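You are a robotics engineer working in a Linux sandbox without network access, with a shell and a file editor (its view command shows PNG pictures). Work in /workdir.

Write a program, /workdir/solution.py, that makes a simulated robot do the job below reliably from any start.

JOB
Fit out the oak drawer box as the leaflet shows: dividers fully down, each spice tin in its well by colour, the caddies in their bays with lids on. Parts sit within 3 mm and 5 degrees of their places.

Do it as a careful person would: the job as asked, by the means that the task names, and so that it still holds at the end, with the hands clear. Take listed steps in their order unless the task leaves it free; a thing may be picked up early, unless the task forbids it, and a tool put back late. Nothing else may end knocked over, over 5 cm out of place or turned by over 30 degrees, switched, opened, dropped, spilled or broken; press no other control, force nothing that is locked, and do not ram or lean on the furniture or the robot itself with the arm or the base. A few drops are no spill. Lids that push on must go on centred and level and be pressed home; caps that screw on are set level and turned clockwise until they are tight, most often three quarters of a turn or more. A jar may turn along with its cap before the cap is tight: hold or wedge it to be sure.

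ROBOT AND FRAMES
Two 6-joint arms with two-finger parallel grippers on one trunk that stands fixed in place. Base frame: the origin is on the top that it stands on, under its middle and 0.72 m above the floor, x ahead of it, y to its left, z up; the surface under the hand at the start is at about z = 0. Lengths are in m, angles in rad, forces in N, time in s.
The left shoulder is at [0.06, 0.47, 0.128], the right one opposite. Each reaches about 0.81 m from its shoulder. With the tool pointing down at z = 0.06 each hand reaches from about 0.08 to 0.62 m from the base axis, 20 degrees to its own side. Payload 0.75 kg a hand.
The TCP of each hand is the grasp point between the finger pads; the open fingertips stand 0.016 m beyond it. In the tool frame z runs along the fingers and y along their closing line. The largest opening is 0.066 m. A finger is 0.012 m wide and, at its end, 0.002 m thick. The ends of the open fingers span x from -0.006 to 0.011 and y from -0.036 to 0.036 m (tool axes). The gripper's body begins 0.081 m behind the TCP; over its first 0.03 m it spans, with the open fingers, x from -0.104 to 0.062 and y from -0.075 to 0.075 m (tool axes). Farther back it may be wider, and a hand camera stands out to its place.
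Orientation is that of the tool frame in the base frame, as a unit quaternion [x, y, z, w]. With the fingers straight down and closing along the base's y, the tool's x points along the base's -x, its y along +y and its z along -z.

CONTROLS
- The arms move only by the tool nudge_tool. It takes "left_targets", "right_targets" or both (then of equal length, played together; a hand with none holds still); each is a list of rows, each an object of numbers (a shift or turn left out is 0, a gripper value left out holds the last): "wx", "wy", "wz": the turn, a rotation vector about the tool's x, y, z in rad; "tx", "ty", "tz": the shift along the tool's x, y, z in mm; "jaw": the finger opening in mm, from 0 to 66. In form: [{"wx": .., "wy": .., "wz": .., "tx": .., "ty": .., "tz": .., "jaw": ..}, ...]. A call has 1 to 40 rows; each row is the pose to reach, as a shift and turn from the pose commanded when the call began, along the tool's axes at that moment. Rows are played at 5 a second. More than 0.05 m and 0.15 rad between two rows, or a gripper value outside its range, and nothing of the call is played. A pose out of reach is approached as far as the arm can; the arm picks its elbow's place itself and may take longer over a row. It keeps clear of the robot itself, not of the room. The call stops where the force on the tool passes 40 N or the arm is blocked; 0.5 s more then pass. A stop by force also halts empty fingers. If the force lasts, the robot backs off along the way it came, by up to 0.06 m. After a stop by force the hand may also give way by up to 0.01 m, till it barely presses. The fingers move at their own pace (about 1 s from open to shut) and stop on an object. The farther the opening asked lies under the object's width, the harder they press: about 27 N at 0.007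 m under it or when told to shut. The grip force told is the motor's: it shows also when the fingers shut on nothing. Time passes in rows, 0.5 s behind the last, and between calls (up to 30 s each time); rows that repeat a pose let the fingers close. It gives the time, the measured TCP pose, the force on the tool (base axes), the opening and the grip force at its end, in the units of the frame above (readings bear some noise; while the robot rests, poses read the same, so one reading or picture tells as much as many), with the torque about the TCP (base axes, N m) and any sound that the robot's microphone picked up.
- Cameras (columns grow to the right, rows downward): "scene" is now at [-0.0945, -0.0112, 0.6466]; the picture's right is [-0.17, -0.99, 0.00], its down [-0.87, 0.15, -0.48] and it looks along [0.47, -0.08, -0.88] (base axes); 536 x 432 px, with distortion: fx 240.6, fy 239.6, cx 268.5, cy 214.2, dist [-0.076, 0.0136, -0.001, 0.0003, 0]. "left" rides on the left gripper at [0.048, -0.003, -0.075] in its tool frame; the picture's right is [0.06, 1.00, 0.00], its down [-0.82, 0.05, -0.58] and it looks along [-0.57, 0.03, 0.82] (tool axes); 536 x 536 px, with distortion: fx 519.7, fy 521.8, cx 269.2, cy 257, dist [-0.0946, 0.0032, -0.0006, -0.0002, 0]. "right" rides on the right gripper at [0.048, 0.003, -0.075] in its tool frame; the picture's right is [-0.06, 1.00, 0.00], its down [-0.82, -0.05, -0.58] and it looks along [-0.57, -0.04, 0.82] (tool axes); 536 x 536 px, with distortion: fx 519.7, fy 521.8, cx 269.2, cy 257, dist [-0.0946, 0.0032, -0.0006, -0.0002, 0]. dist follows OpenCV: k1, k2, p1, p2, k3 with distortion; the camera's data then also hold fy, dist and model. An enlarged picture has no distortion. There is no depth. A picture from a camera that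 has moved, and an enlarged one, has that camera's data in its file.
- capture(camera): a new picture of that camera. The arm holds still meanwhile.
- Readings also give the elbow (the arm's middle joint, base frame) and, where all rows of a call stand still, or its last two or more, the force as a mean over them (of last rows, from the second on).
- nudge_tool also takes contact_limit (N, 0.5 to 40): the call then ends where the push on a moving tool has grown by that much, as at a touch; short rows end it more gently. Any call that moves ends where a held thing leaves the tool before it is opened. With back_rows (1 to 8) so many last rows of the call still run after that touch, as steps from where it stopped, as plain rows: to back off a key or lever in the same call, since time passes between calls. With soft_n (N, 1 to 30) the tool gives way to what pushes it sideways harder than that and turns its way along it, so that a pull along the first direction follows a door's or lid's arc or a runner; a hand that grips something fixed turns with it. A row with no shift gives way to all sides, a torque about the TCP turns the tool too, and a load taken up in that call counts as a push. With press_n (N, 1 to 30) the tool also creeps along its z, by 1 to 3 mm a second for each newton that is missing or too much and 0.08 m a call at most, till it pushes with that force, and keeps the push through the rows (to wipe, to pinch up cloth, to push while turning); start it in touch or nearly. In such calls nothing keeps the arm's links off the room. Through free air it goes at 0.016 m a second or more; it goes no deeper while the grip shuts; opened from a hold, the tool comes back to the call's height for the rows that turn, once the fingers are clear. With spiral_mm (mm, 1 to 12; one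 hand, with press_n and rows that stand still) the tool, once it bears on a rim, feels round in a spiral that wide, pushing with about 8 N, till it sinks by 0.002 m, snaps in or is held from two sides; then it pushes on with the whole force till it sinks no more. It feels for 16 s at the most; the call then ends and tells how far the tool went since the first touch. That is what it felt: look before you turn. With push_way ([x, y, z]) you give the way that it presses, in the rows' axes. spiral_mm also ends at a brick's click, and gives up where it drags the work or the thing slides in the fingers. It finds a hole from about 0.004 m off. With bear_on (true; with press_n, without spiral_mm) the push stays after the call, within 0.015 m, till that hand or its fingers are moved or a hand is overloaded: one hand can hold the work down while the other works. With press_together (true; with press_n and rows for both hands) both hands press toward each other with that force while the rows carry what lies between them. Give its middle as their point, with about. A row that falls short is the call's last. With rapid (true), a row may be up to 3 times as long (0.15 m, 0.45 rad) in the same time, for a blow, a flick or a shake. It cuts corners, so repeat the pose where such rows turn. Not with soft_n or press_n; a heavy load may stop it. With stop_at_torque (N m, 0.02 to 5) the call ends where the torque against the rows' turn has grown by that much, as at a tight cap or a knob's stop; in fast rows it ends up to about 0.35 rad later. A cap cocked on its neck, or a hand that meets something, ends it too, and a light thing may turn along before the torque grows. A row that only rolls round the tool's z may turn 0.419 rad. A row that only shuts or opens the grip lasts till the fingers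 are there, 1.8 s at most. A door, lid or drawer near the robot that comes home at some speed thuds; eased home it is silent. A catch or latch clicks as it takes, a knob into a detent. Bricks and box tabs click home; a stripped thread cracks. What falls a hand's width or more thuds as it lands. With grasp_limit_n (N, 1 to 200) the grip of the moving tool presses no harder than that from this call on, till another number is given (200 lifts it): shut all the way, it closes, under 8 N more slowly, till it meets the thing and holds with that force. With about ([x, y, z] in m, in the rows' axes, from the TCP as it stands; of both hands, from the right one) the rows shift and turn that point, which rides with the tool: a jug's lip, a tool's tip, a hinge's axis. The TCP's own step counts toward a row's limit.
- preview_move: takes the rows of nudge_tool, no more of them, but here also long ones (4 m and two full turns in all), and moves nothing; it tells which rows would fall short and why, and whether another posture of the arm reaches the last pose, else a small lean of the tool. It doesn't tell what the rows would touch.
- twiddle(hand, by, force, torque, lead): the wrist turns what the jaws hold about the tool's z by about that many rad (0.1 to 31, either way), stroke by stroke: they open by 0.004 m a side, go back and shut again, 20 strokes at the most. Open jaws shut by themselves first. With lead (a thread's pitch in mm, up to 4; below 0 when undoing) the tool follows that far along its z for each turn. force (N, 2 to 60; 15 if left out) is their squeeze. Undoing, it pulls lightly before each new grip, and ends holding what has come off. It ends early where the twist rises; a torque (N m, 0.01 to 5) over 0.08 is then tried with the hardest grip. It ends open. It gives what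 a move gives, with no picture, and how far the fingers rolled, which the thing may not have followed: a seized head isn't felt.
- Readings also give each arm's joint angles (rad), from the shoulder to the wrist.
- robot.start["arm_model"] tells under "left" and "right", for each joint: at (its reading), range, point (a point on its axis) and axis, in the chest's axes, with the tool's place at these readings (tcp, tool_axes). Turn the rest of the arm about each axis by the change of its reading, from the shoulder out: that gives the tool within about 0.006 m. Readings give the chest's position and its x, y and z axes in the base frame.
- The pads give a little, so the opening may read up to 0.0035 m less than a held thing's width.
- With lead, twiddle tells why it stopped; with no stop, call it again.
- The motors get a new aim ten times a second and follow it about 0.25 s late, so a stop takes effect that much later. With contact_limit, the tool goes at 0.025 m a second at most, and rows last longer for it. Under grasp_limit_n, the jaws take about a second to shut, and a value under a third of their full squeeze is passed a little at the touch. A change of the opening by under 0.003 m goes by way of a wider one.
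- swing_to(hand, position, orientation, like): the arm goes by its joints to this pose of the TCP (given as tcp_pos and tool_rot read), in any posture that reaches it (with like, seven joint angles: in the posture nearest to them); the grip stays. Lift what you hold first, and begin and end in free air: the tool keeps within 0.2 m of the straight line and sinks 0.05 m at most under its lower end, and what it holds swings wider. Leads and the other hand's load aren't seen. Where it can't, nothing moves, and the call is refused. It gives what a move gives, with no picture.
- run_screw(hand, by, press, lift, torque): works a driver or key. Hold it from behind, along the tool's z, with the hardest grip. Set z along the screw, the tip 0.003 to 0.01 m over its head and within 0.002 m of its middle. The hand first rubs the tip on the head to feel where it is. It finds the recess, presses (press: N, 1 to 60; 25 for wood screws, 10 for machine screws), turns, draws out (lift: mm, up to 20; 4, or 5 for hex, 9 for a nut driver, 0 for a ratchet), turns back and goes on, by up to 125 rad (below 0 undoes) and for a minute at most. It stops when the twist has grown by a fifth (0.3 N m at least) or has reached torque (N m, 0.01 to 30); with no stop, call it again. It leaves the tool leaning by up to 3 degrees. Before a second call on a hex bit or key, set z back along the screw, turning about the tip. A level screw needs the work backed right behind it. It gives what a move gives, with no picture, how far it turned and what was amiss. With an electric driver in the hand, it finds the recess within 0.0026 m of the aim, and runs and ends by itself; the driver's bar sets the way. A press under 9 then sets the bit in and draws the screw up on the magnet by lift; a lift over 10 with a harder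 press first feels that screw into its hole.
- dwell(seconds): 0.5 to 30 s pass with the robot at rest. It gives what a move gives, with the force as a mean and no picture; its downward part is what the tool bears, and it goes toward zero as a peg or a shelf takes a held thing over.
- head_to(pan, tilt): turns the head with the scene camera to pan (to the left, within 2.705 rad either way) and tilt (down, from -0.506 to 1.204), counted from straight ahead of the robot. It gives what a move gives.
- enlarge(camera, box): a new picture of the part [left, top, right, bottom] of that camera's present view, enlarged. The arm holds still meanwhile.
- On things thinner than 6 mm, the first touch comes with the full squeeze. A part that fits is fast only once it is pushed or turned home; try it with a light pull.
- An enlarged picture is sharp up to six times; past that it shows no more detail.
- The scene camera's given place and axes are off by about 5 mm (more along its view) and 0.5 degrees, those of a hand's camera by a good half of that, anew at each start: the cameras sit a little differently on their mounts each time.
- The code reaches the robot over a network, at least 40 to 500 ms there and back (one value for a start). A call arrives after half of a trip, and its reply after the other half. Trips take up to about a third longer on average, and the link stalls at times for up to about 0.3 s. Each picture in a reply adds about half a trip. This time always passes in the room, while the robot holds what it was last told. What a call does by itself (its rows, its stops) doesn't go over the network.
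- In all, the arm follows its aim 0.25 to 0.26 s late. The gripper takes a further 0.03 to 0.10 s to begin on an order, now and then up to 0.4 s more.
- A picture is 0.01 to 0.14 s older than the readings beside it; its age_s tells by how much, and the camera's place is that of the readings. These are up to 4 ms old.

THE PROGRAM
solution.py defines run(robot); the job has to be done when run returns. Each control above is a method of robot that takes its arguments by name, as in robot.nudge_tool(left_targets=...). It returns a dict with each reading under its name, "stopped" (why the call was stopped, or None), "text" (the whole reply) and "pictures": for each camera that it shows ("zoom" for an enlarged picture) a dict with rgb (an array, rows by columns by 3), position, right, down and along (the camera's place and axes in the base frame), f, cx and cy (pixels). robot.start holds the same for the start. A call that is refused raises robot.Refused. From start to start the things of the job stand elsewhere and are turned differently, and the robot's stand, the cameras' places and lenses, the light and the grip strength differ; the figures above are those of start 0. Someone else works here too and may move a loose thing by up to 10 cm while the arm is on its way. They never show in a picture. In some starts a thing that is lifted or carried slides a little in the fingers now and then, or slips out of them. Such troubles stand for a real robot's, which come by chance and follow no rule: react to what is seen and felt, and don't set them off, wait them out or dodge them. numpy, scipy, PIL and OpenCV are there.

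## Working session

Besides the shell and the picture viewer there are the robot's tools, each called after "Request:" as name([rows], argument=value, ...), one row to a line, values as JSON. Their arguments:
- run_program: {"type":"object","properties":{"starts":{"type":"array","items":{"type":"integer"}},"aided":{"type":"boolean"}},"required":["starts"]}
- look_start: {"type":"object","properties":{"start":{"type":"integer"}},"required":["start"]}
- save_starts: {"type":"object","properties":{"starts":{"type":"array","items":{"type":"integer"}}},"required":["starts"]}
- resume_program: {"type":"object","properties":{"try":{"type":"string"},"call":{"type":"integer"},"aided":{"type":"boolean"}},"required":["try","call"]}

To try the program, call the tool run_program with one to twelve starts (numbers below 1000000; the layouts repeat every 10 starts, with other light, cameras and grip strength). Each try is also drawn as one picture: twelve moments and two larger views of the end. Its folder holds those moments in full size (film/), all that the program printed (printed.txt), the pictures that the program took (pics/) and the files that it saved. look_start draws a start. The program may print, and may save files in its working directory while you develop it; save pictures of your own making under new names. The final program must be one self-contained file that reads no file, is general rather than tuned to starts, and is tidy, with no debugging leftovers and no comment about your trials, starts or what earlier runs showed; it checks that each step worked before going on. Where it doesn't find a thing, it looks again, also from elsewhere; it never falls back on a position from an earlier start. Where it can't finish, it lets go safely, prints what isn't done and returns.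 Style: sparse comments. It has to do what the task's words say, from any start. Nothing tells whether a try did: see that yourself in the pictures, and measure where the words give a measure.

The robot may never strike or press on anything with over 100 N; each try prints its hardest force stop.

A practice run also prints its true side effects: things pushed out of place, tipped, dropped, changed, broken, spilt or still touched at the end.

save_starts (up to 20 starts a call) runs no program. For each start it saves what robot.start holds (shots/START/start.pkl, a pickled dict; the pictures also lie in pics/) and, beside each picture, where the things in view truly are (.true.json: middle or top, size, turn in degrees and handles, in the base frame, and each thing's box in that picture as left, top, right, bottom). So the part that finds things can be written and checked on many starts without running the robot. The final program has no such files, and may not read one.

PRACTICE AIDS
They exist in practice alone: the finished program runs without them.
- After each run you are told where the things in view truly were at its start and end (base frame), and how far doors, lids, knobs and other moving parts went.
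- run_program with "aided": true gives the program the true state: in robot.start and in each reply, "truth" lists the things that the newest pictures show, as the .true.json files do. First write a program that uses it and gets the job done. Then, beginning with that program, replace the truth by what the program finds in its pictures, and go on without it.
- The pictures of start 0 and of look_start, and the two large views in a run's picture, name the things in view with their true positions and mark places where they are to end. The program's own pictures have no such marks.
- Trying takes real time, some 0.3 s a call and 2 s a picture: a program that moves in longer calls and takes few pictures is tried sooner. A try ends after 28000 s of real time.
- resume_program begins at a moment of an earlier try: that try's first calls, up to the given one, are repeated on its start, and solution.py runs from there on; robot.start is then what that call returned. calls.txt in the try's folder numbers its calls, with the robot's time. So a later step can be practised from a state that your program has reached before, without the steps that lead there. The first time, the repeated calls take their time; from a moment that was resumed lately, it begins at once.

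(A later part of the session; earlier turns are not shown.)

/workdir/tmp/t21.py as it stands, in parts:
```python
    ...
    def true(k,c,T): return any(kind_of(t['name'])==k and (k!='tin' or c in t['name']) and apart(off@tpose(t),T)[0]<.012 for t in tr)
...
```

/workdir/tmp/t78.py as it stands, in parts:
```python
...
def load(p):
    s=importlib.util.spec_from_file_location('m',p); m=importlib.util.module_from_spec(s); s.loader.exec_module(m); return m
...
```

```bash
cd /workdir && cat edit.py && cat src/g_plan.py
```

```text
def sub(path,*pairs):
    s=open(path).read()
    for a,b in pairs:
        assert s.count(a)==1,(path,s.count(a),a)
        s=s.replace(a,b)
    open(path,'w').write(s)
def cut(path,a,b,new):
    s=open(path).read(); assert s.count(a)==1,(path,s.count(a),a); i=s.index(a); j=s.index(b,i+len(a)) if b else len(s)
    open(path,'w').write(s[:i]+new+s[j:])


# ---------------------------------------------------------------- choosing grips

CRUISE = 0.105
PAD_X = 2.5 * MM

# first and last are (arm, grasp) and goal is (host, seat); without a goal the part only changes grip.
Plan = namedtuple("Plan", "cost first meeting last goal stop")
# Shut fingertips aim that deep below the point and then move along the way.
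Stroke = namedtuple("Stroke", "point way depth")


def block_points(shape, step=14 * MM):
    out = []
    for lo, hi in shape.blocks:
        axes = [np.linspace(a, b, 1 + math.ceil((b - a) / step)) for a, b in zip(lo, hi)]
        P = np.stack(np.meshgrid(*axes), -1).reshape(-1, 3)
        out.append(P[((P == lo) | (P == hi)).any(1)])
    return np.concatenate(out)


def finger_points():
    """Rim of the finger on the +y side, with its pad, from the tip to the root."""
    profile = np.array([(0, -3, 9, 0, 2), (14, -7, 11.5, 0, 8), (51, -20, 18.3, 5, 25.3), (63, -24, 31, 6, 27),
                        (90, -18, 18, 7, 27)])
    out = []
    for h in (0, 3, 6, 9, 12, 16, 20, 25, 31, 37, 44, 51, 63, 76, 90):
        x0, x1, y0, y1 = [np.interp(h, profile[:, 0], column) for column in profile.T[1:]]
        out += [(x, y, TIP / MM - h) for x in np.linspace(x0, x1, 3 + (h > 18) * 2) for y in (y0, y1)]
    return np.array(out) * MM


FINGER_POINTS = finger_points()
BODY_POINTS = np.r_[block_points(PALM), block_points(LENS)]
FOREARM_POINTS = block_points(FOREARM, 30 * MM)


def hand_points(jaw):
    one = FINGER_POINTS + (0, jaw / 2, 0)
    return np.r_[one, one * (1, -1, 1), BODY_POINTS]


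def clearance(points, H, solids):
    """Room between points of the hand and the solids, less an allowance that grows away from the fingertips."""
    P = apply(H, points)
    room = P[:, 2]
    for shape, T in solids:
        room = np.minimum(room, shape.distance(apply(inv(T), P)))
    return float((room - 0.05 * (TIP - points[:, 2])).min())


class Grasp:
    """The fingertips lie at `tip` (mm, part's frame), or `deeper` than that; at yaw 0 they close along the part's y."""

    def __init__(self, tip, yaw, pitch, width, cost, deeper=0):
        self.T = pose(np.array(tip) * MM) @ rz(yaw * DEG) @ DOWN @ ry(pitch * DEG) @ shift(-PAD_X, 0, deeper * MM - TIP)
        self.width, self.cost = width * MM, cost + (pitch / 35) ** 2
        self.wide, self.loose = min(OPEN, self.width + 22 * MM), self.width + 5 * MM
        self.give = np.eye(4)  # how the grip changes as the fingers shut

    def turned(self, F):
        """The same grip on another side of the part."""
        other = copy.copy(self)
        other.T = F @ self.T
        return other

    def narrowed(self):
        """The same grip with the fingers barely open, for tight places."""
        other = copy.copy(self)
        other.wide, other.cost = self.width + 6 * MM, self.cost + 3
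        return other

    def holds(self, arm):
        return -4.2 * MM < arm.width - self.width < 5 * MM

    def palm(self):
        return apply(self.T, (-0.024, 0, -0.09))

    def from_above(self, T):
        return T[2, :3] @ self.T[:3, 2] < -0.5


ACROSS, ALONG = (90, -90), (0, 180)


def grasps(kind):
    leans = (0, -10, 10, -20, 20, -30, 30)
    if kind in ("dark", "twin", "cross"):
        places = ((0, -12, 12, -56, 56, -70, 70, -82, 82) if kind == "twin"
                  else (0, -12, -28, -46, 46, -64, 64, -82, 82, -100, 100))
        return [Grasp((0, y, 15), a, p, 8, (y / 60) ** 2) for y in places for a in ACROSS for p in leans]
    if kind == "rack":
        return [Grasp((0, 0, 6), a, p, 52, 0) for a in ALONG for p in leans[:5]]
    if kind == "tin":
        return [Grasp((0, 0, z), a, p, 40, (z - 38) / 10)
                for z in (38, 42, 46) for a in range(0, 360, 15) for p in leans[:5]]
    if kind == "lid":
        return [Grasp(np.r_[6 * math.sin(p * DEG) * rz(a * DEG)[:2, 0], 13.5 + abs(p) / 12], a, p, 14, 0)
                for a in range(0, 360, 15) for p in leans]
    leans += (-40, 40)
    return ([Grasp((0, y, 43), a, p, 56, abs(y) / 60) for y in (0, -20, 20) for a in ACROSS for p in leans]
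            + [Grasp((x, y, 43), a, p, 5, 0.3 + abs(y) / 40)
               for x in (-25.5, 25.5) for y in (0, -15, 15) for a in ACROSS for p in leans]
            + [Grasp((x, y, 43), a, p, 5, 0.6 + abs(x) / 40)
               for x in (0, -8, 8) for y in (-41.5, 41.5) for a in ALONG for p in leans])


def rescue_grasps(kind):
    """Grips for a part that has fallen over: slanting ones to stand it up, and others to shift it as it lies."""
    slants, quarter = (-55, -45, -35, 35, 45, 55), about_middle(SHAPES[kind], ry(90 * DEG))
    if kind == "caddy":
        outer = [Grasp((0, y, 40), a, p, 55, 1 + abs(y) / 60)
                 for y in (0, -22, 22) for a in ACROSS for p in (0, -20, 20, -45, 45)]
        ends = [Grasp((x, y, 42), a, p, 5, 0.6)
                for x in (-10, 10) for y in (-41.5, 41.5) for a in ALONG for p in slants]
        return ends + [g.turned(F) for g in outer for F in flips(kind)]
    if kind == "tin":
        out = [Grasp((0, 0, z), a, p, 40, cost, deeper) for z, cost, deeper in ((40, 0, 7), (51, 2, 4))
               for a in ACROSS + ALONG for p in slants]
        out += [Grasp((0, 0, 30), a, p, 40, 1, 7).turned(quarter) for a in ALONG for p in (0, -20, 20)]
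        out += [Grasp((0, 0, z), a, p, 60, 3).turned(quarter) for z in (34, 41) for a in ACROSS for p in (0, -15, 15)]
    elif kind in ("dark", "twin", "cross"):
        out = [Grasp((0, y, z), a, p, 40, abs(y) / 15 + z / 20).turned(quarter)
               for y in (0, -14, -42, 42) for z in (17.3, 12) for a in ACROSS for p in (0, -10, 10)]
        for g in out:
            g.wide = 50 * MM
        out += [Grasp((0, y, 30), a, p, 8, 3 + abs(y) / 20) for y in (0, -15) for a in ACROSS for p in (0, -20, 20)]
    else:
        out = []
    return [g.turned(F) for g in out for F in flips(kind)[:2]]


def righting_grasps(kind):
    """Grips askew on a leaning divider's upper edge, which stand it up as the fingers shut."""
    out = [Grasp((0, 0, 0), a, p, 8, abs(roll) / 40, 7).turned(shift(z=31 * MM) @ ry(roll * DEG))
           for a in ACROSS for p in (0, -20, 20) for roll in (-40, -20, 20, 40)]
    for g in out:
        roll = math.atan(g.T[0, 2] / g.T[2, 2])
        g.give = inv(g.T) @ shift(z=27 * MM) @ ry(-roll) @ shift(z=-31 * MM) @ g.T
    return [g.turned(F) for g in out for F in flips(kind)[:2]]


def side_by_side(first, second, room):
    """For each pair of holds, whether the two hands may be able to have them at once."""
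    (a, u, i), (b, v, j) = [map(np.array, zip(*[(g.palm(), g.T[:3, 2], arm.outward) for arm, g in holds]))
                            for holds in (first, second)]
    return (np.linalg.norm(a[:, None] - b, axis=2) > room) & (u @ v.T > -0.5) & (i[:, None] != j)


def upright(T):
    return T[2, 2] > 0.9


def before_grip(T, g, height):
    """Where the hand comes from: from above, or along its fingers if the part is not upright."""
    H = T @ g.T
    return raised(H, height) if upright(T) else H @ shift(z=height / H[2, 2])


def alike(kind):
    """The turns that leave a part looking the same."""
    step = {"tin": 15, "rack": 180, "caddy": 180, "lid": 180}.get(kind, 360)
    return [rz(a * DEG) for a in range(0, 360, step)]


def raised(T, height):
    return shift(z=height) @ T


def strain(arm, H):
    """How awkward a pose is for the arm; infinite where it is not safely within reach."""
    q = arm.rough_joints(H)
    low, high = Q_LOW + (0.1, 0.1, 0.2, 0.3, 0.4, 0.15), Q_HIGH - (0.1, 0.1, 0.2, 0.3, 0.06, 0.15)
    if q is None or (q < low).any() or (q > high).any():
        return math.inf
    wrist = H[:3, 3] - HAND * H[:3, 2]
    if max(wrist[0], wrist[1] * arm.outward) < 0.07:  # behind the head's pole
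        return math.inf
    leaning_back = 0.025 * math.cos(q[1]) - 0.32 * math.sin(q[1])
    elbow = abs(SHOULDER[arm.name][1] - leaning_back * math.sin(q[0])) + 0.04 * abs(math.cos(q[0]))
    cramped = max(0.0, elbow + 0.08 - arm.side_limit) / 0.01
    return 2 * max(0.0, 1.0 - q[2]) ** 2 + 0.02 * q[5] ** 2 + 2 * max(0.0, 0.8 - q[4]) ** 2 + cramped ** 2


def jutting(arm, H):
    """How far the hand is too close to the side of the room."""
    return max(0.0, (apply(H, BODY_POINTS)[:, 1] * arm.outward).max() + 0.015 - arm.side_limit)


def crowding(room, wanted):
    return math.inf if room < 0.3 * MM else 2 * max(0.0, 1 - room / wanted) ** 2


def cheapest(plans):
    best = min(plans, key=lambda p: p.cost, default=None)
    if best is None or best.cost == math.inf:
        raise Stuck("no way to grip it")
    return best


class Planner:
    """Picks hands and grips for one part, with a hand-over or a stop on the way where one grip cannot do it all."""

    def __init__(self, world, thing):
        self.world, self.thing = world, thing
        options = grasps(thing.kind)
        if thing.ways:
            options += rescue_grasps(thing.kind)
            options += [g.narrowed() for g in options]
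        usable = [g for g in options
                  if clearance(hand_points(g.wide), raised(g.T, 1), [(thing.shape, shift(z=1))]) > 1.5 * MM]
        self.holds = [(arm, g) for arm in world.arms for g in usable]
        self.solids = [(t.shape, t.at()) for t in world.things() if t is not thing] + world.fixtures
        self.solids.append((HANDLE, world.box.at()))
        self.known = {}

    def room(self, H, jaw):
        key = (H.round(4) + 0.0).tobytes(), jaw
            near = [(s, T) for s, T in self.solids if s.distance(apply(inv(T), H[None, :3, 3]))[0] < 0.17]
            self.known[key] = clearance(hand_points(jaw), H, near)

    def hidden(self, T, holds):
        """The share of the part's outline that the hands hide from the scene camera."""
        shape, back = self.thing.shape, inv(self.world.head.cam)
        P = apply(back @ T, shape.edges(inv(back @ T)[:3, 3])[0][::9])
        P = P[unhidden(P, [(shape, back @ T, SNUG)])]
        solids = [(s, back @ S, 2 * MM) for arm, g in holds
                  for s, S in arm_solids(arm.name, T @ g.T, arm.rough_joints(T @ g.T), g.width)]
        return 1 - unhidden(P, solids).mean()

    @staticmethod
    def reach(arm, T, g):
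        if not g.from_above(T):
            return math.inf
        poses = [T @ g.T, raised(T @ g.T, CRUISE - T[2, 3])] + ([] if upright(T) else [before_grip(T, g, 0.075)])
        return max(strain(arm, H) for H in poses)

    def picking(self, arm, g, T, shut=False):
        cost = self.reach(arm, T, g)
        if cost < math.inf:
            upper, fore, _, _, H = links(arm.name, arm.rough_joints(T @ g.T))
            own = min(clearance(BODY_POINTS, H, [(UPPER_ARM, upper)] + self.world.fixtures) - 8 * MM,
                      POLE.distance(apply(fore, FOREARM_POINTS)).min() - 25 * MM)
            base = KEEP_OUT.distance(apply(shift(*-SHOULDER[arm.name][:2]) @ H, hand_points(OPEN))).min()
            cost += 4 * crowding(base + 6 * MM, 22 * MM) + (jutting(arm, T @ g.T) / 0.015) ** 2
            cost += crowding(self.room(T @ g.T, 0.0 if shut else g.wide), 8 * MM) + crowding(own, 25 * MM)
            if not upright(T):
                cost += max(crowding(self.room(before_grip(T, g, height), g.wide), 5 * MM) for height in (0.02, 0.045))
        return cost

    def misses(self, H):
        return sum(np.less(apart(H, tried), (0.012, 0.2)).all() for tried in self.thing.missed)

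    def overhang(self, arm, g):
        """Grows steeply as the part's weight gets the leverage to turn it in the fingers."""
        lever = (3.2 if self.thing.kind == "twin" else 2.7) * MM * arm.squeeze
        return (abs(apply(g.T, (PAD_X, 0, TIP))[1]) / lever) ** 8

    def placing(self, arm, g, goals):
        best = math.inf, None
        for goal in goals:
            T = goal[0].at() @ goal[1]
            key = arm.name, ((T @ g.T).round(4) + 0.0).tobytes()
                cost = 2 * self.reach(arm, T, g)
                if cost < math.inf:
                    cost += crowding(self.room(T @ g.T, g.loose), 4 * MM)
                if cost < math.inf:
                    cost += 1.5 * self.hidden(raised(T, 0.04), [(arm, g)])
                if cost < math.inf and self.thing in self.world.dividers:  # these may turn in the fingers
                    cost += 2.5 * any(strain(arm, raised(T, 0.06) @ g.T @ ry(a * DEG)) == math.inf for a in (-7, 7))
                self.known[key] = cost
            if self.known[key] < best[0]:
                best = self.known[key], goal
        return best[0] + self.overhang(arm, g), best[1]

    def still_fits(self, arm):
        """Whether the part can reach its place as it now lies in the fingers."""
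        H = self.thing.place() @ self.thing.grasp.T
        return self.room(H, self.thing.grasp.loose) > -1.5 * MM and arm.joints(raised(H, -6 * MM)) is not None

    def stroking(self, strokes):
        """For the first stroke that shut fingertips can follow: the hand, its pose on the point, and the stroke."""
        options = [(arm, Grasp((0, 0, 0), a, p, 0, 0)) for arm in self.world.arms for a in range(0, 360, 15)
                   for p in (0, -15, 15, -30)]
        for stroke in strokes[:40]:
            path = [pose(p) for p in np.linspace(stroke.point, stroke.point + stroke.way, 30)]
            costs = [sum(self.picking(arm, g, T, True) + g.cost for T in (path[0], path[-1])) for arm, g in options]
            for cost, (arm, g) in sorted(zip(costs, options), key=lambda x: x[0]):
                if cost < math.inf and all(self.room(T @ g.T, 0.0) > MM for T in path[1:-1]):
                    return arm, path[0] @ g.T, stroke
        raise Stuck("no way to get at it")

    def drags(self):
        """Strokes on the part's top or against its end that take it to where it can be gripped; the best first."""
        shape, T = self.thing.shape, self.thing.at()
        axis = T[:2, 1 if self.thing in self.world.dividers else np.abs(T[2, :3]).argmin()]
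        middle, sunk, found = corners(shape, T).mean(0), self.world.overlap(self.thing, raised(T, 2 * MM)), []

        def surface(start, way):
            P = start + np.outer(np.arange(130) * MM, way)
            return P[shape.distance(apply(inv(T), P)) < 0][-1:]

        for way in (rz(a * DEG)[:3, :2] @ axis for a in range(0, 360, 90)):
            tops = [p for ahead in (0, 0.085, 0.112, -0.085) for p in surface(middle + ahead * way, (0, 0, 1))]
            for distance in (0.006, 0.014, 0.025, 0.04, 0.065, 0.09, 0.12, 0.16, 0.2, 0.24):
                B = pose(way * distance) @ T
                blocked = self.world.overlap(self.thing, raised(B, 2 * MM)) > sunk + 0.6 * distance
                if blocked or not 0.08 < B[0, 3] < 0.58:
                    break
                room = min(s.distance(apply(inv(S), [middle + way * distance]))[0] for s, S in self.solids)
                cost = min([30 - 200 * min(room, 0.05)] + [self.picking(arm, g, B) + g.cost for arm, g in self.holds])
                found += [(cost + 30 * distance, Stroke(p, way * distance, 7 * MM)) for p in tops]
                found += [(cost + 30 * distance - 3, Stroke(p - 0.012 * way, way * (distance + 8 * MM), 0.0))
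                          for p in surface(middle, -way)]
        return [stroke for _, stroke in sorted(found, key=lambda x: x[0])]

    def meeting(self, giver, g, taker, h):
        """The part's pose for passing it from one hand to the other, with its cost."""
        def hand(T, grasp):
            return arm_solids("left", T @ grasp.T, np.zeros(6), grasp.wide)[:4]

        high = shift(z=1)
        for a, b in ((g, h), (h, g)):
            if any(clearance(hand_points(a.wide), high @ a.T @ shift(z=-d), hand(high, b)) < 18 * MM
                   for d in (0, 0.05)):
                return math.inf, None
        between = -g.T[:3, 2] - h.T[:3, 2]
        roll = ry(-math.atan2(between[0], between[2]))
        spots = [shift(x, y, CRUISE) @ rz(a * DEG) @ roll for x in (0.24, 0.3, 0.36) for y in (-0.05, 0, 0.05)
                 for a in range(0, 360, 20)]
        best = math.inf, None
        strains = [sum(strain(arm, T @ grasp.T @ shift(z=-0.05)) + strain(arm, T @ grasp.T)
                       for arm, grasp in ((giver, g), (taker, h))) / 2 for T in spots]
        for cost, T in sorted(zip(strains, spots), key=lambda x: x[0]):
            if cost >= best[0]:
                break
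            for (arm, a), (second, b) in (((giver, g), (taker, h)), ((taker, h), (giver, g))):
                solids = arm_solids(second.name, T @ b.T, second.rough_joints(T @ b.T), b.wide) + self.world.fixtures
                H = T @ a.T @ shift(z=-0.05)
                fore = links(arm.name, arm.rough_joints(T @ a.T))[1]
                room = min([clearance(BODY_POINTS, homeward(arm, H, d), solids) for d in (0.03, 0.07, 0.12)]
                           + [s.distance(apply(inv(S) @ fore, FOREARM_POINTS)).min() for s, S in solids])
                cost += crowding(room - 15 * MM, 20 * MM) + 0.1 * strain(arm, homeward(arm, H, 0.12))
            cost += self.hidden(T, [(giver, g), (taker, h)])
            if cost < best[0]:
                best = cost, T
        return best

    def by_hand_over(self, picks, places, limit):
        """Plans that pass the part into a grip that places it, or from which further passes lead to one."""
        givers, takers = list(picks), list(places)
        onward = direct = np.array([places[hold][0] + hold[1].cost for hold in takers])
        detour = np.array([8 + g.cost + self.overhang(arm, g) for arm, g in takers])
        for _ in range(2):
            further = np.where(side_by_side(takers, takers, 0.195), onward, math.inf).min(1)
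            onward = np.where(direct < math.inf, direct, detour + further)
        pairs = [(2 + picks[givers[i]] + 0.25 * givers[i][1].cost + onward[j], givers[i], takers[j])
                 for i, j in np.argwhere(side_by_side(givers, takers, 0.15))]
        found = []
        for cost, a, b in sorted(pairs, key=lambda x: x[0])[:2500]:
            if cost >= limit or len(found) == 4:
                break
            extra, T = self.meeting(*a, *b)
            if T is not None:
                found.append(Plan(cost + extra, a, T, b, places[b][1], None))
                limit = min(limit, cost + extra)
        return found

    def stands_clear(self, T, room):
        outline = edge_points(self.thing.shape, T)[::5]
        return all(s.distance(apply(inv(S), outline)).min() > room for s, S in self.solids)

    def free_spots(self):
        """Level places with room for the part: those most evenly within both arms' reach, and its old place."""
        thing, box = self.thing, self.world.box.at()
        P = np.array([(x, y, 0.005) for x in np.arange(0.06, 0.53, 0.02) for y in np.arange(-0.22, 0.23, 0.02)])
        P = sorted(P, key=lambda p: math.hypot(p[0] - 0.06, abs(p[1]) + 0.47))
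        held = thing.parent in self.world.arms
        lay = thing.origin if held else thing.at()
        if not upright(lay):
            old = corners(thing.shape, lay).mean(0)
            P = [(old[0] + x, old[1] + y, 0.005) for x, y in ((0, 0), (-0.06, 0), (0, 0.06), (0, -0.06))] + P
        P = np.array(P)
        room = np.min([s.distance(apply(inv(T), P)) for s, T in self.solids], 0)
        radius = min(0.055, np.linalg.norm(corners(thing.shape, np.eye(4))[0, :2]))
        spots = []
        for p in P[room > radius + 0.018]:
            if len(spots) < (8 if upright(lay) else 11) and all(np.linalg.norm(p[:2] - T[:2, 3]) > 0.05 for T in spots):
                spots.append(shift(*p[:2]))
        spots = [T @ rz(a * DEG) for T in spots for a in range(0, 360, 30)]
        spots = [(0.0, T) for T in spots if self.stands_clear(T, 15 * MM)]
        if not upright(lay):
            sides = [resting(thing.shape, turn(axis, a * DEG))
                     for axis in (1, 0)[:1 + (thing.kind == "caddy")] for a in ACROSS]
            spots += [(8.0, T @ side) for _, T in spots for side in sides]
        elif held and self.stands_clear(raised(lay, 20 * MM * (thing in self.world.dividers)), 4 * MM):
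            spots += [(0.0, lay @ S) for S in alike(thing.kind) + [rz(math.pi)]]
        if thing.kind == "caddy":
            spots += [(1.5, box @ shift(BAYS[1][0, 3], y, 48 * MM) @ rz(a * DEG))
                      for y in (-0.03, -0.065) for a in ACROSS]
        return spots

    def by_stop(self, picks, places):
        """Plans that set the part down where it can next be gripped for its place, or for standing it up."""
        placers = {hold: cost for hold, (cost, _) in places.items() if cost < math.inf}
        righters = {hold: 0.0 for hold in self.holds if hold[1].from_above(np.eye(4))}
        outer = {hold: cost for hold, cost in picks.items() if hold[1].width > 0.03}
        ranked = [sorted(((c + h[1].cost, h) for h, c in costs.items()), key=lambda x: x[0])
                  for costs in (picks, placers, outer, righters)]
        found = []
        for cost, T in self.free_spots():
            chosen = []
            for options in ranked[:2] if upright(T) else ranked[2:]:
                if cost < min([math.inf] + [p.cost - 2 for p in found]):
                    options = [x for x in options if x[1][1].from_above(T)][:60]
                    options = sorted(options, key=lambda x: x[0] + self.reach(x[1][0], T, x[1][1]))[:4]
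                    c, hold = min(((c + self.picking(*h, T), h) for c, h in options),
                                  key=lambda x: x[0], default=(math.inf, None))
                    cost += 0.8 * c
                    chosen.append(hold)
            if len(chosen) == 2:
                found.append(Plan(2 + cost, chosen[0], None, chosen[0], None, T))
        return found

    def by_letting_go(self, arm, g):
        """Plans that put down a held part as upright as the hand allows, best where it came from."""
        R = ry(135 * DEG * (g.T[2, 2] > 0.7))
        axis = np.cross((R @ g.T)[:3, 2], (0, 0, -1)) + 1e-9
        R = pose(R=rot(axis / np.linalg.norm(axis) * max(0.0, math.acos(-0.999 * (R @ g.T)[2, 2]) - 0.7))) @ R
        lowest = min(corners(self.thing.shape, R)[:, 2].min(), clearance(hand_points(g.wide), R @ g.T, []) - 4 * MM)
        spots = [T @ raised(R, -lowest) for cost, T in self.free_spots() if cost == 0]
        costs = [20 + self.picking(arm, g, T) + 3 * (apart(T, self.thing.origin)[0] > 0.01) for T in spots]
        return [Plan(cost, (arm, g), None, (arm, g), None, T) for cost, T in zip(costs, spots)]

    def by_righting(self):
        holds = [(arm, g) for arm in self.world.arms for g in righting_grasps(self.thing.kind)]
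        return [Plan(self.picking(*h, self.thing.at()) + h[1].cost, h, None, h, None, None) for h in holds]

    def plan(self, goals):
        thing = self.thing
        goals = [(host, seat @ S) for host, seat in goals for S in alike(thing.kind)]
        if thing.parent in self.world.arms:
            picks = {(thing.parent, thing.grasp): 0.0}
        else:
            T = thing.at()
            picks = {(arm, g): self.picking(arm, g, T) + self.overhang(arm, g) + 1.5 * self.misses(T @ g.T) ** 1.7
                     for arm, g in self.holds}
        picks = {hold: cost for hold, cost in picks.items() if cost < math.inf}
        places = {hold: self.placing(*hold, goals) for hold in picks}
        spent = 30 * (thing.failures >= 2)
        plans = [Plan(picks[h] + h[1].cost + cost + spent, h, None, h, goal, None)
                 for h, (cost, goal) in places.items()]
        direct = min([math.inf] + [p.cost for p in plans])
        if picks and direct > (20 if thing.stops or thing.parent else 4.5):
            places = {hold: self.placing(*hold, goals) for hold in self.holds}
            if thing in self.world.dividers:
                plans += self.by_hand_over(picks, places, direct)
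            else:
                plans += self.by_stop(picks, places)
        if thing.parent in self.world.arms and all(p.cost > 20 for p in plans):
            plans += self.by_letting_go(thing.parent, thing.grasp)
        elif thing in self.world.dividers and not picks:
            plans = self.by_righting()
        return cheapest(plans)
```

```bash
cd /workdir && cat tmp/t80.py; cat until.py until1.py
```

```text
src=open('/workdir/tmp/t72.py').read()
a,b=src.split("    for a in w.arms: a.q=a.joints(parkpose(j,a)); a.command=a.at(); a.width=.066\n")
a=a.replace("for s in range(20+int(sys.argv[1])%2,30,2):","for s in range(20,30):")
mid='''    B0=w.box.at()
    for _ in range(400):
        yaw=rng.choice([-90,0,90,180])+rng.uniform(-13,13)
        T=shift(rng.uniform(.26,.36),apply(B0,(0,.025,0))[1]+rng.uniform(-.03,.03),MAT)@rz(yaw*DEG)@shift(y=-.025)
        P=np.concatenate([edge_points(t.shape,t.at())[::3] for t in w.things() if t is not w.box]); P[:,2]=.004
        if min(S.distance(apply(inv(T),P)).min() for S in (w.box.shape,HANDLE))>.008: w.box.put(T); print('  box',np.rint(apply(T,(0,.025,0))*1e3),round(yaw),flush=True); break
    for a in w.arms: a.q=a.joints(shift(.2,.517*a.outward,.26)@DOWN); a.command=a.at(); a.width=.066
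    for a in w.arms:
        for sw,p in ((-.6,.3),(0,.1),(.6,.3)):
            H=j.vantage(a,sw,p)
            if H is None: print('   no view',a.name,sw); continue
            check(j,a,H,f'cal {sw}'); a.q=a.joints(H); a.command=a.at()
        check(j,a,parkpose(j,a),'park'); a.q=a.joints(parkpose(j,a)); a.command=a.at()
'''
exec(a+mid+b)
_wrap(Job,'complete',lambda j,t:(_ for _ in ()).throw(_Cap('enough')) if t.name=='black tin' else None)
_wrap(Job,'complete',lambda j,t:(_ for _ in ()).throw(_Cap('enough')) if t.name=='twin divider' else None)
_S['cap']=(1500,2)
```

```bash
cd /workdir && cat tmp/t72.py; export OMP_NUM_THREADS=1; (time python tmp/t80.py 1) 2>&1 | tail -70 | cut -c1-200
```

```text
exec(open('/workdir/tmp/t70.py').read())
import os
if os.environ.get('OLD'): off_pole=lambda a,H,p:H
rng=np.random.default_rng(int(sys.argv[1]))
worst={}
def check(j,arm,B,tag):
    w=j.world; held=w.held(arm); other=w.other(arm)
    path=trace(j,arm,B); msg=dry(j,arm,B); m={}
    for H in path:
        q=arm.joints(H)
        if q is None: continue
        hp=apply(H,hand_points(arm.width)); fp=apply(links(arm.name,q)[1],FOREARM_POINTS); tp=edge_points(held.shape,H@held.local)[::4] if held else None
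        groups={'pole':[w.fixtures[0]],'base':w.fixtures[1:],'other':other.solids(),'upper':[(UPPER_ARM,links(arm.name,q)[0])],
                'things':[(t.shape,t.at()) for t in w.things() if t is not held and np.linalg.norm(t.at()[:3,3]-H[:3,3])<.3 and not(held in w.dividers and t is w.stand) and t.parent not in w.arms]}
        for gn,S in groups.items():
            for pn,P in(('hand',hp),('fore',fp),('held',tp)):
                if P is None or not S or (gn=='upper' and pn=='fore') or (gn=='things' and pn=='fore'): continue
                m[gn,pn]=min(m.get((gn,pn),1),min(s.distance(apply(inv(T),P)).min() for s,T in S))
    bad={k:round(v*1e3) for k,v in m.items() if v<(.015 if k[0]!='things' else .004)}
    if bad or msg: print('   ',tag,arm.name,msg,bad,np.rint(path[0][:3,3]*1e3),np.rint(B[:3,3]*1e3),flush=True)
def parkpose(j,arm):
    p=np.array([0.24,SHOULDER[arm.name][1],0.27]); return shift(*p)@rz(math.atan2(*(j.box.at()[:3,3]-p)[1::-1]))@DOWN@ry(-.35)
for s in range(20+int(sys.argv[1])%2,30,2):
    j,w=setup(s); print('layout',s,flush=True)
    for a in w.arms: a.q=a.joints(parkpose(j,a)); a.command=a.at(); a.width=.066
    for t in w.parts:
        if t.local is None: continue
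        if t not in w.dividers and rng.random()<float(os.environ.get('MOVE',0)):
            T0=t.at()
            for _ in range(30):
                a=rng.uniform(0,6.3); T=shift(*rng.uniform(.04,.1)*np.array([math.cos(a),math.sin(a)]))@T0@rz(rng.normal()*.3)
                if Planner(w,t).stands_clear(T,.01) and .04<T[0,3]<.58 and abs(T[1,3])<.66: t.put(T); break
        try:
          for _ in range(3):
            P=Planner(w,t).plan(j.open_goals(t)); arm,g=P.first
            if t.parent is not arm:
                check(j,arm,before_grip(t.at(),g,.075),t.name+' go'); arm.q=arm.joints(t.at()@g.T); t.origin=t.at(); t.parent,t.local,t.grasp=arm,inv(g.T),g; arm.width=g.width
            if P.meeting is not None:
                check(j,arm,P.meeting@g.T,t.name+' meet'); giver=arm; arm,g=P.last; check(j,arm,homeward(arm,P.meeting@g.T@shift(z=-.05),.12),t.name+' take'); arm.q=arm.joints(P.meeting@g.T); t.parent,t.local,t.grasp=arm,inv(g.T),g; arm.width=g.width
                giver.q=giver.joints(homeward(giver,giver.at()@shift(z=-.05),.12)); check(j,giver,parkpose(j,giver),t.name+' leave')
            if P.stop is not None: check(j,arm,raised(P.stop,.025)@g.T,t.name+' stop'); arm.q=arm.joints(P.stop@g.T); t.put(P.stop); t.stops+=1
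            if P.goal is not None:
                t.host,t.seat=P.goal; check(j,arm,raised(t.place()@g.T,.07),t.name+' in'); t.put(t.place(),w.box); t.done=True
            if t.parent is not arm: arm.width=g.loose; arm.q=arm.joints(raised(arm.at(),.03)) if arm.joints(raised(arm.at(),.03)) is not None else arm.q; check(j,arm,parkpose(j,arm),t.name+' park'); arm.width=.066
            if t.done: break
        except Trouble as e: print('   FAIL',t.name,e,np.rint(t.at()[:3,3]*1e3))
        if not t.done and j.open_goals(t): t.host,t.seat=j.open_goals(t)[0]; t.put(t.place(),w.box); t.done=True
        for a in w.arms: a.q=a.joints(parkpose(j,a))
layout 20
  box [274. -95.   2.] 12
layout 21
  box [ 273. -126.    2.] 89
layout 22
  box [272.  -7.   2.] 0
layout 23
  box [311. -31.   2.] 189
layout 24
  box [ 332. -113.    2.] 184
    yellow tin in right  {('base', 'held'): 12} [ 125. -340.   54.] [233. -43. 132.]
layout 25
  box [343. -82.   2.] 11
    dark divider meet left  {('base', 'held'): 14} [245.  95.  41.] [360.  60. 133.]
    black tin in right  {('base', 'held'): 12} [ 108. -333.   58.] [425.  -5. 136.]
layout 26
  box [ 300. -150.    2.] 82
    yellow tin in right  {('base', 'held'): 14} [ 199. -518.   60.] [389. -68. 132.]
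layout 27
  box [344. -84.   2.] 92
   FAIL red tin no way to grip it [ 460. -352.    0.]
layout 28
  box [ 336. -117.    2.] 8
layout 29
  box [356. -14.   2.] 171

real	6m56.594s
user	6m54.384s
sys	0m0.107s
```

```bash
cd /workdir && cat tmp/t70.py; python - <<'EOF'
import json,glob
for s in range(20,30):
    f=glob.glob(f'shots/{s}/**/*scene*.true.json',recursive=True)
    t=json.load(open(f[0]))
    t=t if isinstance(t,list) else t.get('things',t)
    print(s,[(x['name'][:8],[round(v*1e3) for v in x['centre'][:2]],x.get('yaw')) for x in t if 'box' in x['name'] or 'dark' in x['name']])
EOF
```

```text
__name__='x'; exec(open('/workdir/tmp/t51.py').read())
def pole_room(arm,H,held):
    q=arm.joints(H)
    if q is None: return (np.nan,)*3
    a=POLE.distance(apply(H,hand_points(.05))).min()
    b=POLE.distance(apply(H@held.local,held.shape.edges(np.ones(3))[0])).min() if held else 1
    c=POLE.distance(apply(links(arm.name,q)[1],FOREARM_POINTS)).min()
    return a,b,c
def trace(j,arm,B,every=2):
    out=[]; old=arm.follow; arm.follow=lambda path,*a,**k: out.extend(path)
    j.travel(arm,B); del arm.follow
    return out
def case(run_,call,name,ways):
    w,_,_,_=replay(run_,fit_at(run_,call)); j=Job(FakeRobot()); j.world=w; j.box=w.box; t=w.N[name]
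    if ways: t.ways=[[F,0] for F in flips(t.kind)]
    for a in w.arms: a.squeeze=27; a.side_limit=.72; a.command=a.at()
    P=Planner(w,t).plan(j.open_goals(t)); arm,g=P.first; print(gs(P.first),P.cost,None if P.stop is None else P.stop[:3,3])
    arm.q=arm.joints(t.at()@g.T); t.parent,t.local,t.grasp=arm,inv(g.T),g
    B=raised(P.stop,.025)@g.T if P.stop is not None else raised(P.goal[0].at()@P.goal[1]@g.T,.072)
    for i,H in enumerate(trace(j,arm,B)):
        r=np.array(pole_room(arm,H,t))*1e3
        if r.min()<60: print(i+1,np.rint(H[:3,3]*1e3),np.rint(r))
if len(sys.argv)>1 and sys.argv[1]=='a':
  case('031_start138',665,'caddy 3',0)
  case('031_start131',393,'white tin',1)Traceback (most recent call last):
  File "<stdin>", line 4, in <module>
IndexError: list index out of range
```

```bash
cd /workdir && cat tmp/t51.py | head -40; ls shots/20 shots/20/* pics | head -30
```

```text
src=open('/workdir/tmp/t45.py').read(); exec(src[:src.index('for s in range(20+')].replace('int(sys.argv[1])','0'))
def walk(j,t,n=5):
    w=j.world; line_=''; t0=time.time()
    for _ in range(n):
        try:
            P=Planner(w,t).plan(j.open_goals(t)); arm,g=P.first
            if t.parent is not arm:
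                line_+=dry(j,arm,before_grip(t.at(),g,.075)); arm.q=arm.joints(t.at()@g.T); t.origin=t.at(); line_+=' '+gs(P.first)+('right' if not np.allclose(g.give,np.eye(4)) else ''); g=copy.copy(g); g.T=g.T@g.give; t.parent,t.local,t.grasp=arm,inv(g.T),g
            if P.meeting is not None:
                line_+=dry(j,arm,P.meeting@g.T); arm,g=P.last; line_+='>'+gs(P.last)+dry(j,arm,homeward(arm,P.meeting@g.T@shift(z=-.05),.12)); arm.q=arm.joints(P.meeting@g.T); t.parent,t.local,t.grasp=arm,inv(g.T),g
            line_+=f"/{P.cost:.0f}"
            if P.stop is not None: line_+=dry(j,arm,P.stop@g.T)+('U' if upright(P.stop) else 'S'); t.put(P.stop); t.stops+=1
            if P.goal is not None: line_+=dry(j,arm,raised(P.goal[0].at()@P.goal[1]@g.T,.07))+' OK'; break
        except Stuck as e:
            try: a,H,(pt,way,dep)=Planner(w,t).stroking(Planner(w,t).drags()); t.put(pose(way)@t.at()); line_+=(' drag' if dep else ' push')+str(np.rint(way[:2]*1e3))
            except Stuck as e: line_+=' FAIL '+str(e); break
        except Trouble as e: line_+=' FAIL '+str(e)[:12]; break
    return line_+f' {time.time()-t0:.0f}s'
def fit_at(run,call):
    import re
    return max(int(m.group(2)) for l in open(f'runs/{run}/log.txt') for m in [re.match(r' *(\d+) +fit (\d+)',l)] if m and int(m.group(1))<=call)
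if __name__=='__main__':
  for r,call,name in [(96,72,'dark divider'),(96,91,'dark divider'),(98,78,'dark divider'),(98,102,'dark divider'),(93,281,'cross divider 2'),(93,326,'cross divider 2'),(94,164,'twin divider'),(94,196,'twin divider'),(97,71,'dark divider')][int(sys.argv[1])::2]:
    run_=f'025_start{r}'; w,_,_,_=replay(run_,fit_at(run_,call)); j=Job(FakeRobot()); j.world=w; j.box=w.box; t=w.N[name]; t.ways=[[F,0] for F in flips(t.kind)]
    for a in w.arms: a.squeeze=25; a.side_limit=.72; a.command=a.at()
    print(r,call,np.round(t.at()[2,:3],2),walk(j,t),flush=True)
pics:ls: cannot access 'shots/20': No such file or directory
ls: cannot access 'shots/20/*': No such file or directory
```

```bash
cd /workdir && cat tmp/t45.py | head -30; ls shots | head -30; find shots -name '*.true.json' | head -3
```

```text
exec(open('/workdir/pre.py').read())
import os
def gs(hold):
    a,g=hold; tip=apply(g.T,[PAD_X,0,TIP])*1e3; return f"{a.name[0].upper()}({tip[0]:.0f},{tip[1]:.0f},{tip[2]:.0f}|{math.degrees(math.asin(g.T[2,0])):.0f})"
def setup(s):
    L=pickle.load(open(f'runs/007_start{s}/log.pkl','rb')); j=Job(FakeRobot()); w=j.world; w.head=Picture(L['scene'])
    for t in L['truth']:
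        k=kind_of(t['name']); c=[x for x in [w.box]+w.parts if x.local is None and x.kind==k and (k!='tin' or x.colour in t['name'])]
        if c: c[0].put(tpose(t))
    for a in w.arms: a.squeeze=float(os.environ.get('SQ',30)); a.side_limit=max(.65,max(t.at()[1,3]*a.outward for t in w.things())+.08)
    w.stand.put(w.dividers[0].at()@shift(-.06,0,-.006)); return j,w
rng=np.random.default_rng(int(sys.argv[1]))
def dry(j,arm,B):
    rows=[]; arm.play=lambda P,J:rows.extend(P); arm.swing=lambda T:None
    A=arm.at(); j.travel(arm,B); arm.q=arm.joints(B); Q=np.array([inverse(arm.name,T) for T in [A]+rows])
    st=np.array([apart(a,b) for a,b in zip(rows,rows[1:])]).max(0)
    return '' if st[0]<.05 and st[1]<.15 and np.abs(np.diff(Q,axis=0)).max()<.3 else f'!{st[1]:.2f},{np.abs(np.diff(Q,axis=0)).max():.2f}'
for s in range(20+int(sys.argv[1]),30,2):
  o=[]
  for kind in os.environ.get('K','div div div').split():
    j,w=setup(s); t={'caddy':w.caddies[rng.integers(3)],'tin':w.tins[rng.integers(5)],'div':w.dividers[rng.integers(4)]}[kind]
    for x in w.parts[:w.parts.index(t)]:
        if x.local is not None: x.host,x.seat=j.open_goals(x)[0]; x.put(x.place(),w.box); x.done=True
    for a in w.arms: a.q=a.joints(shift(.24,SHOULDER[a.name][1],.27)@DOWN); a.command=a.at()
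    t.origin=t.at(); t.ways=[[F,0] for F in flips(t.kind)]; mode=rng.choice(['side']*4+['end','down']) if kind=='caddy' else 'side'
    while True:
        R=ry(rng.choice([-1,1])*math.pi/2); z=rng.choice([0,.018]); mode='%.0f'%(z*1e3)
        T=t.origin@shift(rng.normal()*.035+.01,rng.normal()*.01,z-.006)@rz(rng.normal()*.1)@resting(t.shape,R)
        x=(inv(w.stand.at())@T)[0,3]
        if w.overlap(t,T)==0 and (z==0 or abs(x)<.08): break
0
1
10
11
12
13
14
15
16
17
18
19
2
3
4
5
6
7
8
9
shots/3/pics/000_scene.true.json
shots/3/pics/000_right.true.json
shots/3/pics/000_left.true.json
```

```bash
cd /workdir && python - <<'EOF'
import pickle
for s in range(20,30):
    t=pickle.load(open(f'runs/007_start{s}/log.pkl','rb'))['truth']
    print(s,[(x['name'][:8],[round(v*1e3) for v in x['centre'][:2]],round(x.get('yaw'))) for x in t if 'box' in x['name'] or 'dark' in x['name']])
EOF
```

```text
20 [('oak draw', [354, -122], -89), ('dark gro', [355, 95], -90), ('dark spi', [357, -325], -93)]
21 [('oak draw', [271, -120], -96), ('dark gro', [355, 95], -90), ('dark spi', [306, -348], -89)]
22 [('oak draw', [306, -14], -87), ('dark gro', [355, 195], -90), ('dark spi', [323, -230], -86)]
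23 [('oak draw', [342, -32], -92), ('dark gro', [355, 195], -90), ('dark spi', [342, -234], -90)]
24 [('oak draw', [314, -133], -1), ('dark gro', [355, 95], -90), ('dark spi', [355, -335], -90)]
25 [('oak draw', [302, -105], -170), ('dark gro', [355, 95], -90), ('dark spi', [350, -344], -93)]
26 [('oak draw', [265, -120], -90), ('dark gro', [255, 95], -90), ('dark spi', [180, -324], -94)]
27 [('oak draw', [337, -98], -92), ('dark gro', [355, 95], -90), ('dark spi', [299, -311], -88)]
28 [('oak draw', [350, -123], 174), ('dark gro', [355, 95], -90), ('dark spi', [347, -350], -88)]
29 [('oak draw', [282, -8], -77), ('dark gro', [355, 195], -90), ('dark spi', [231, -243], -87)]
```

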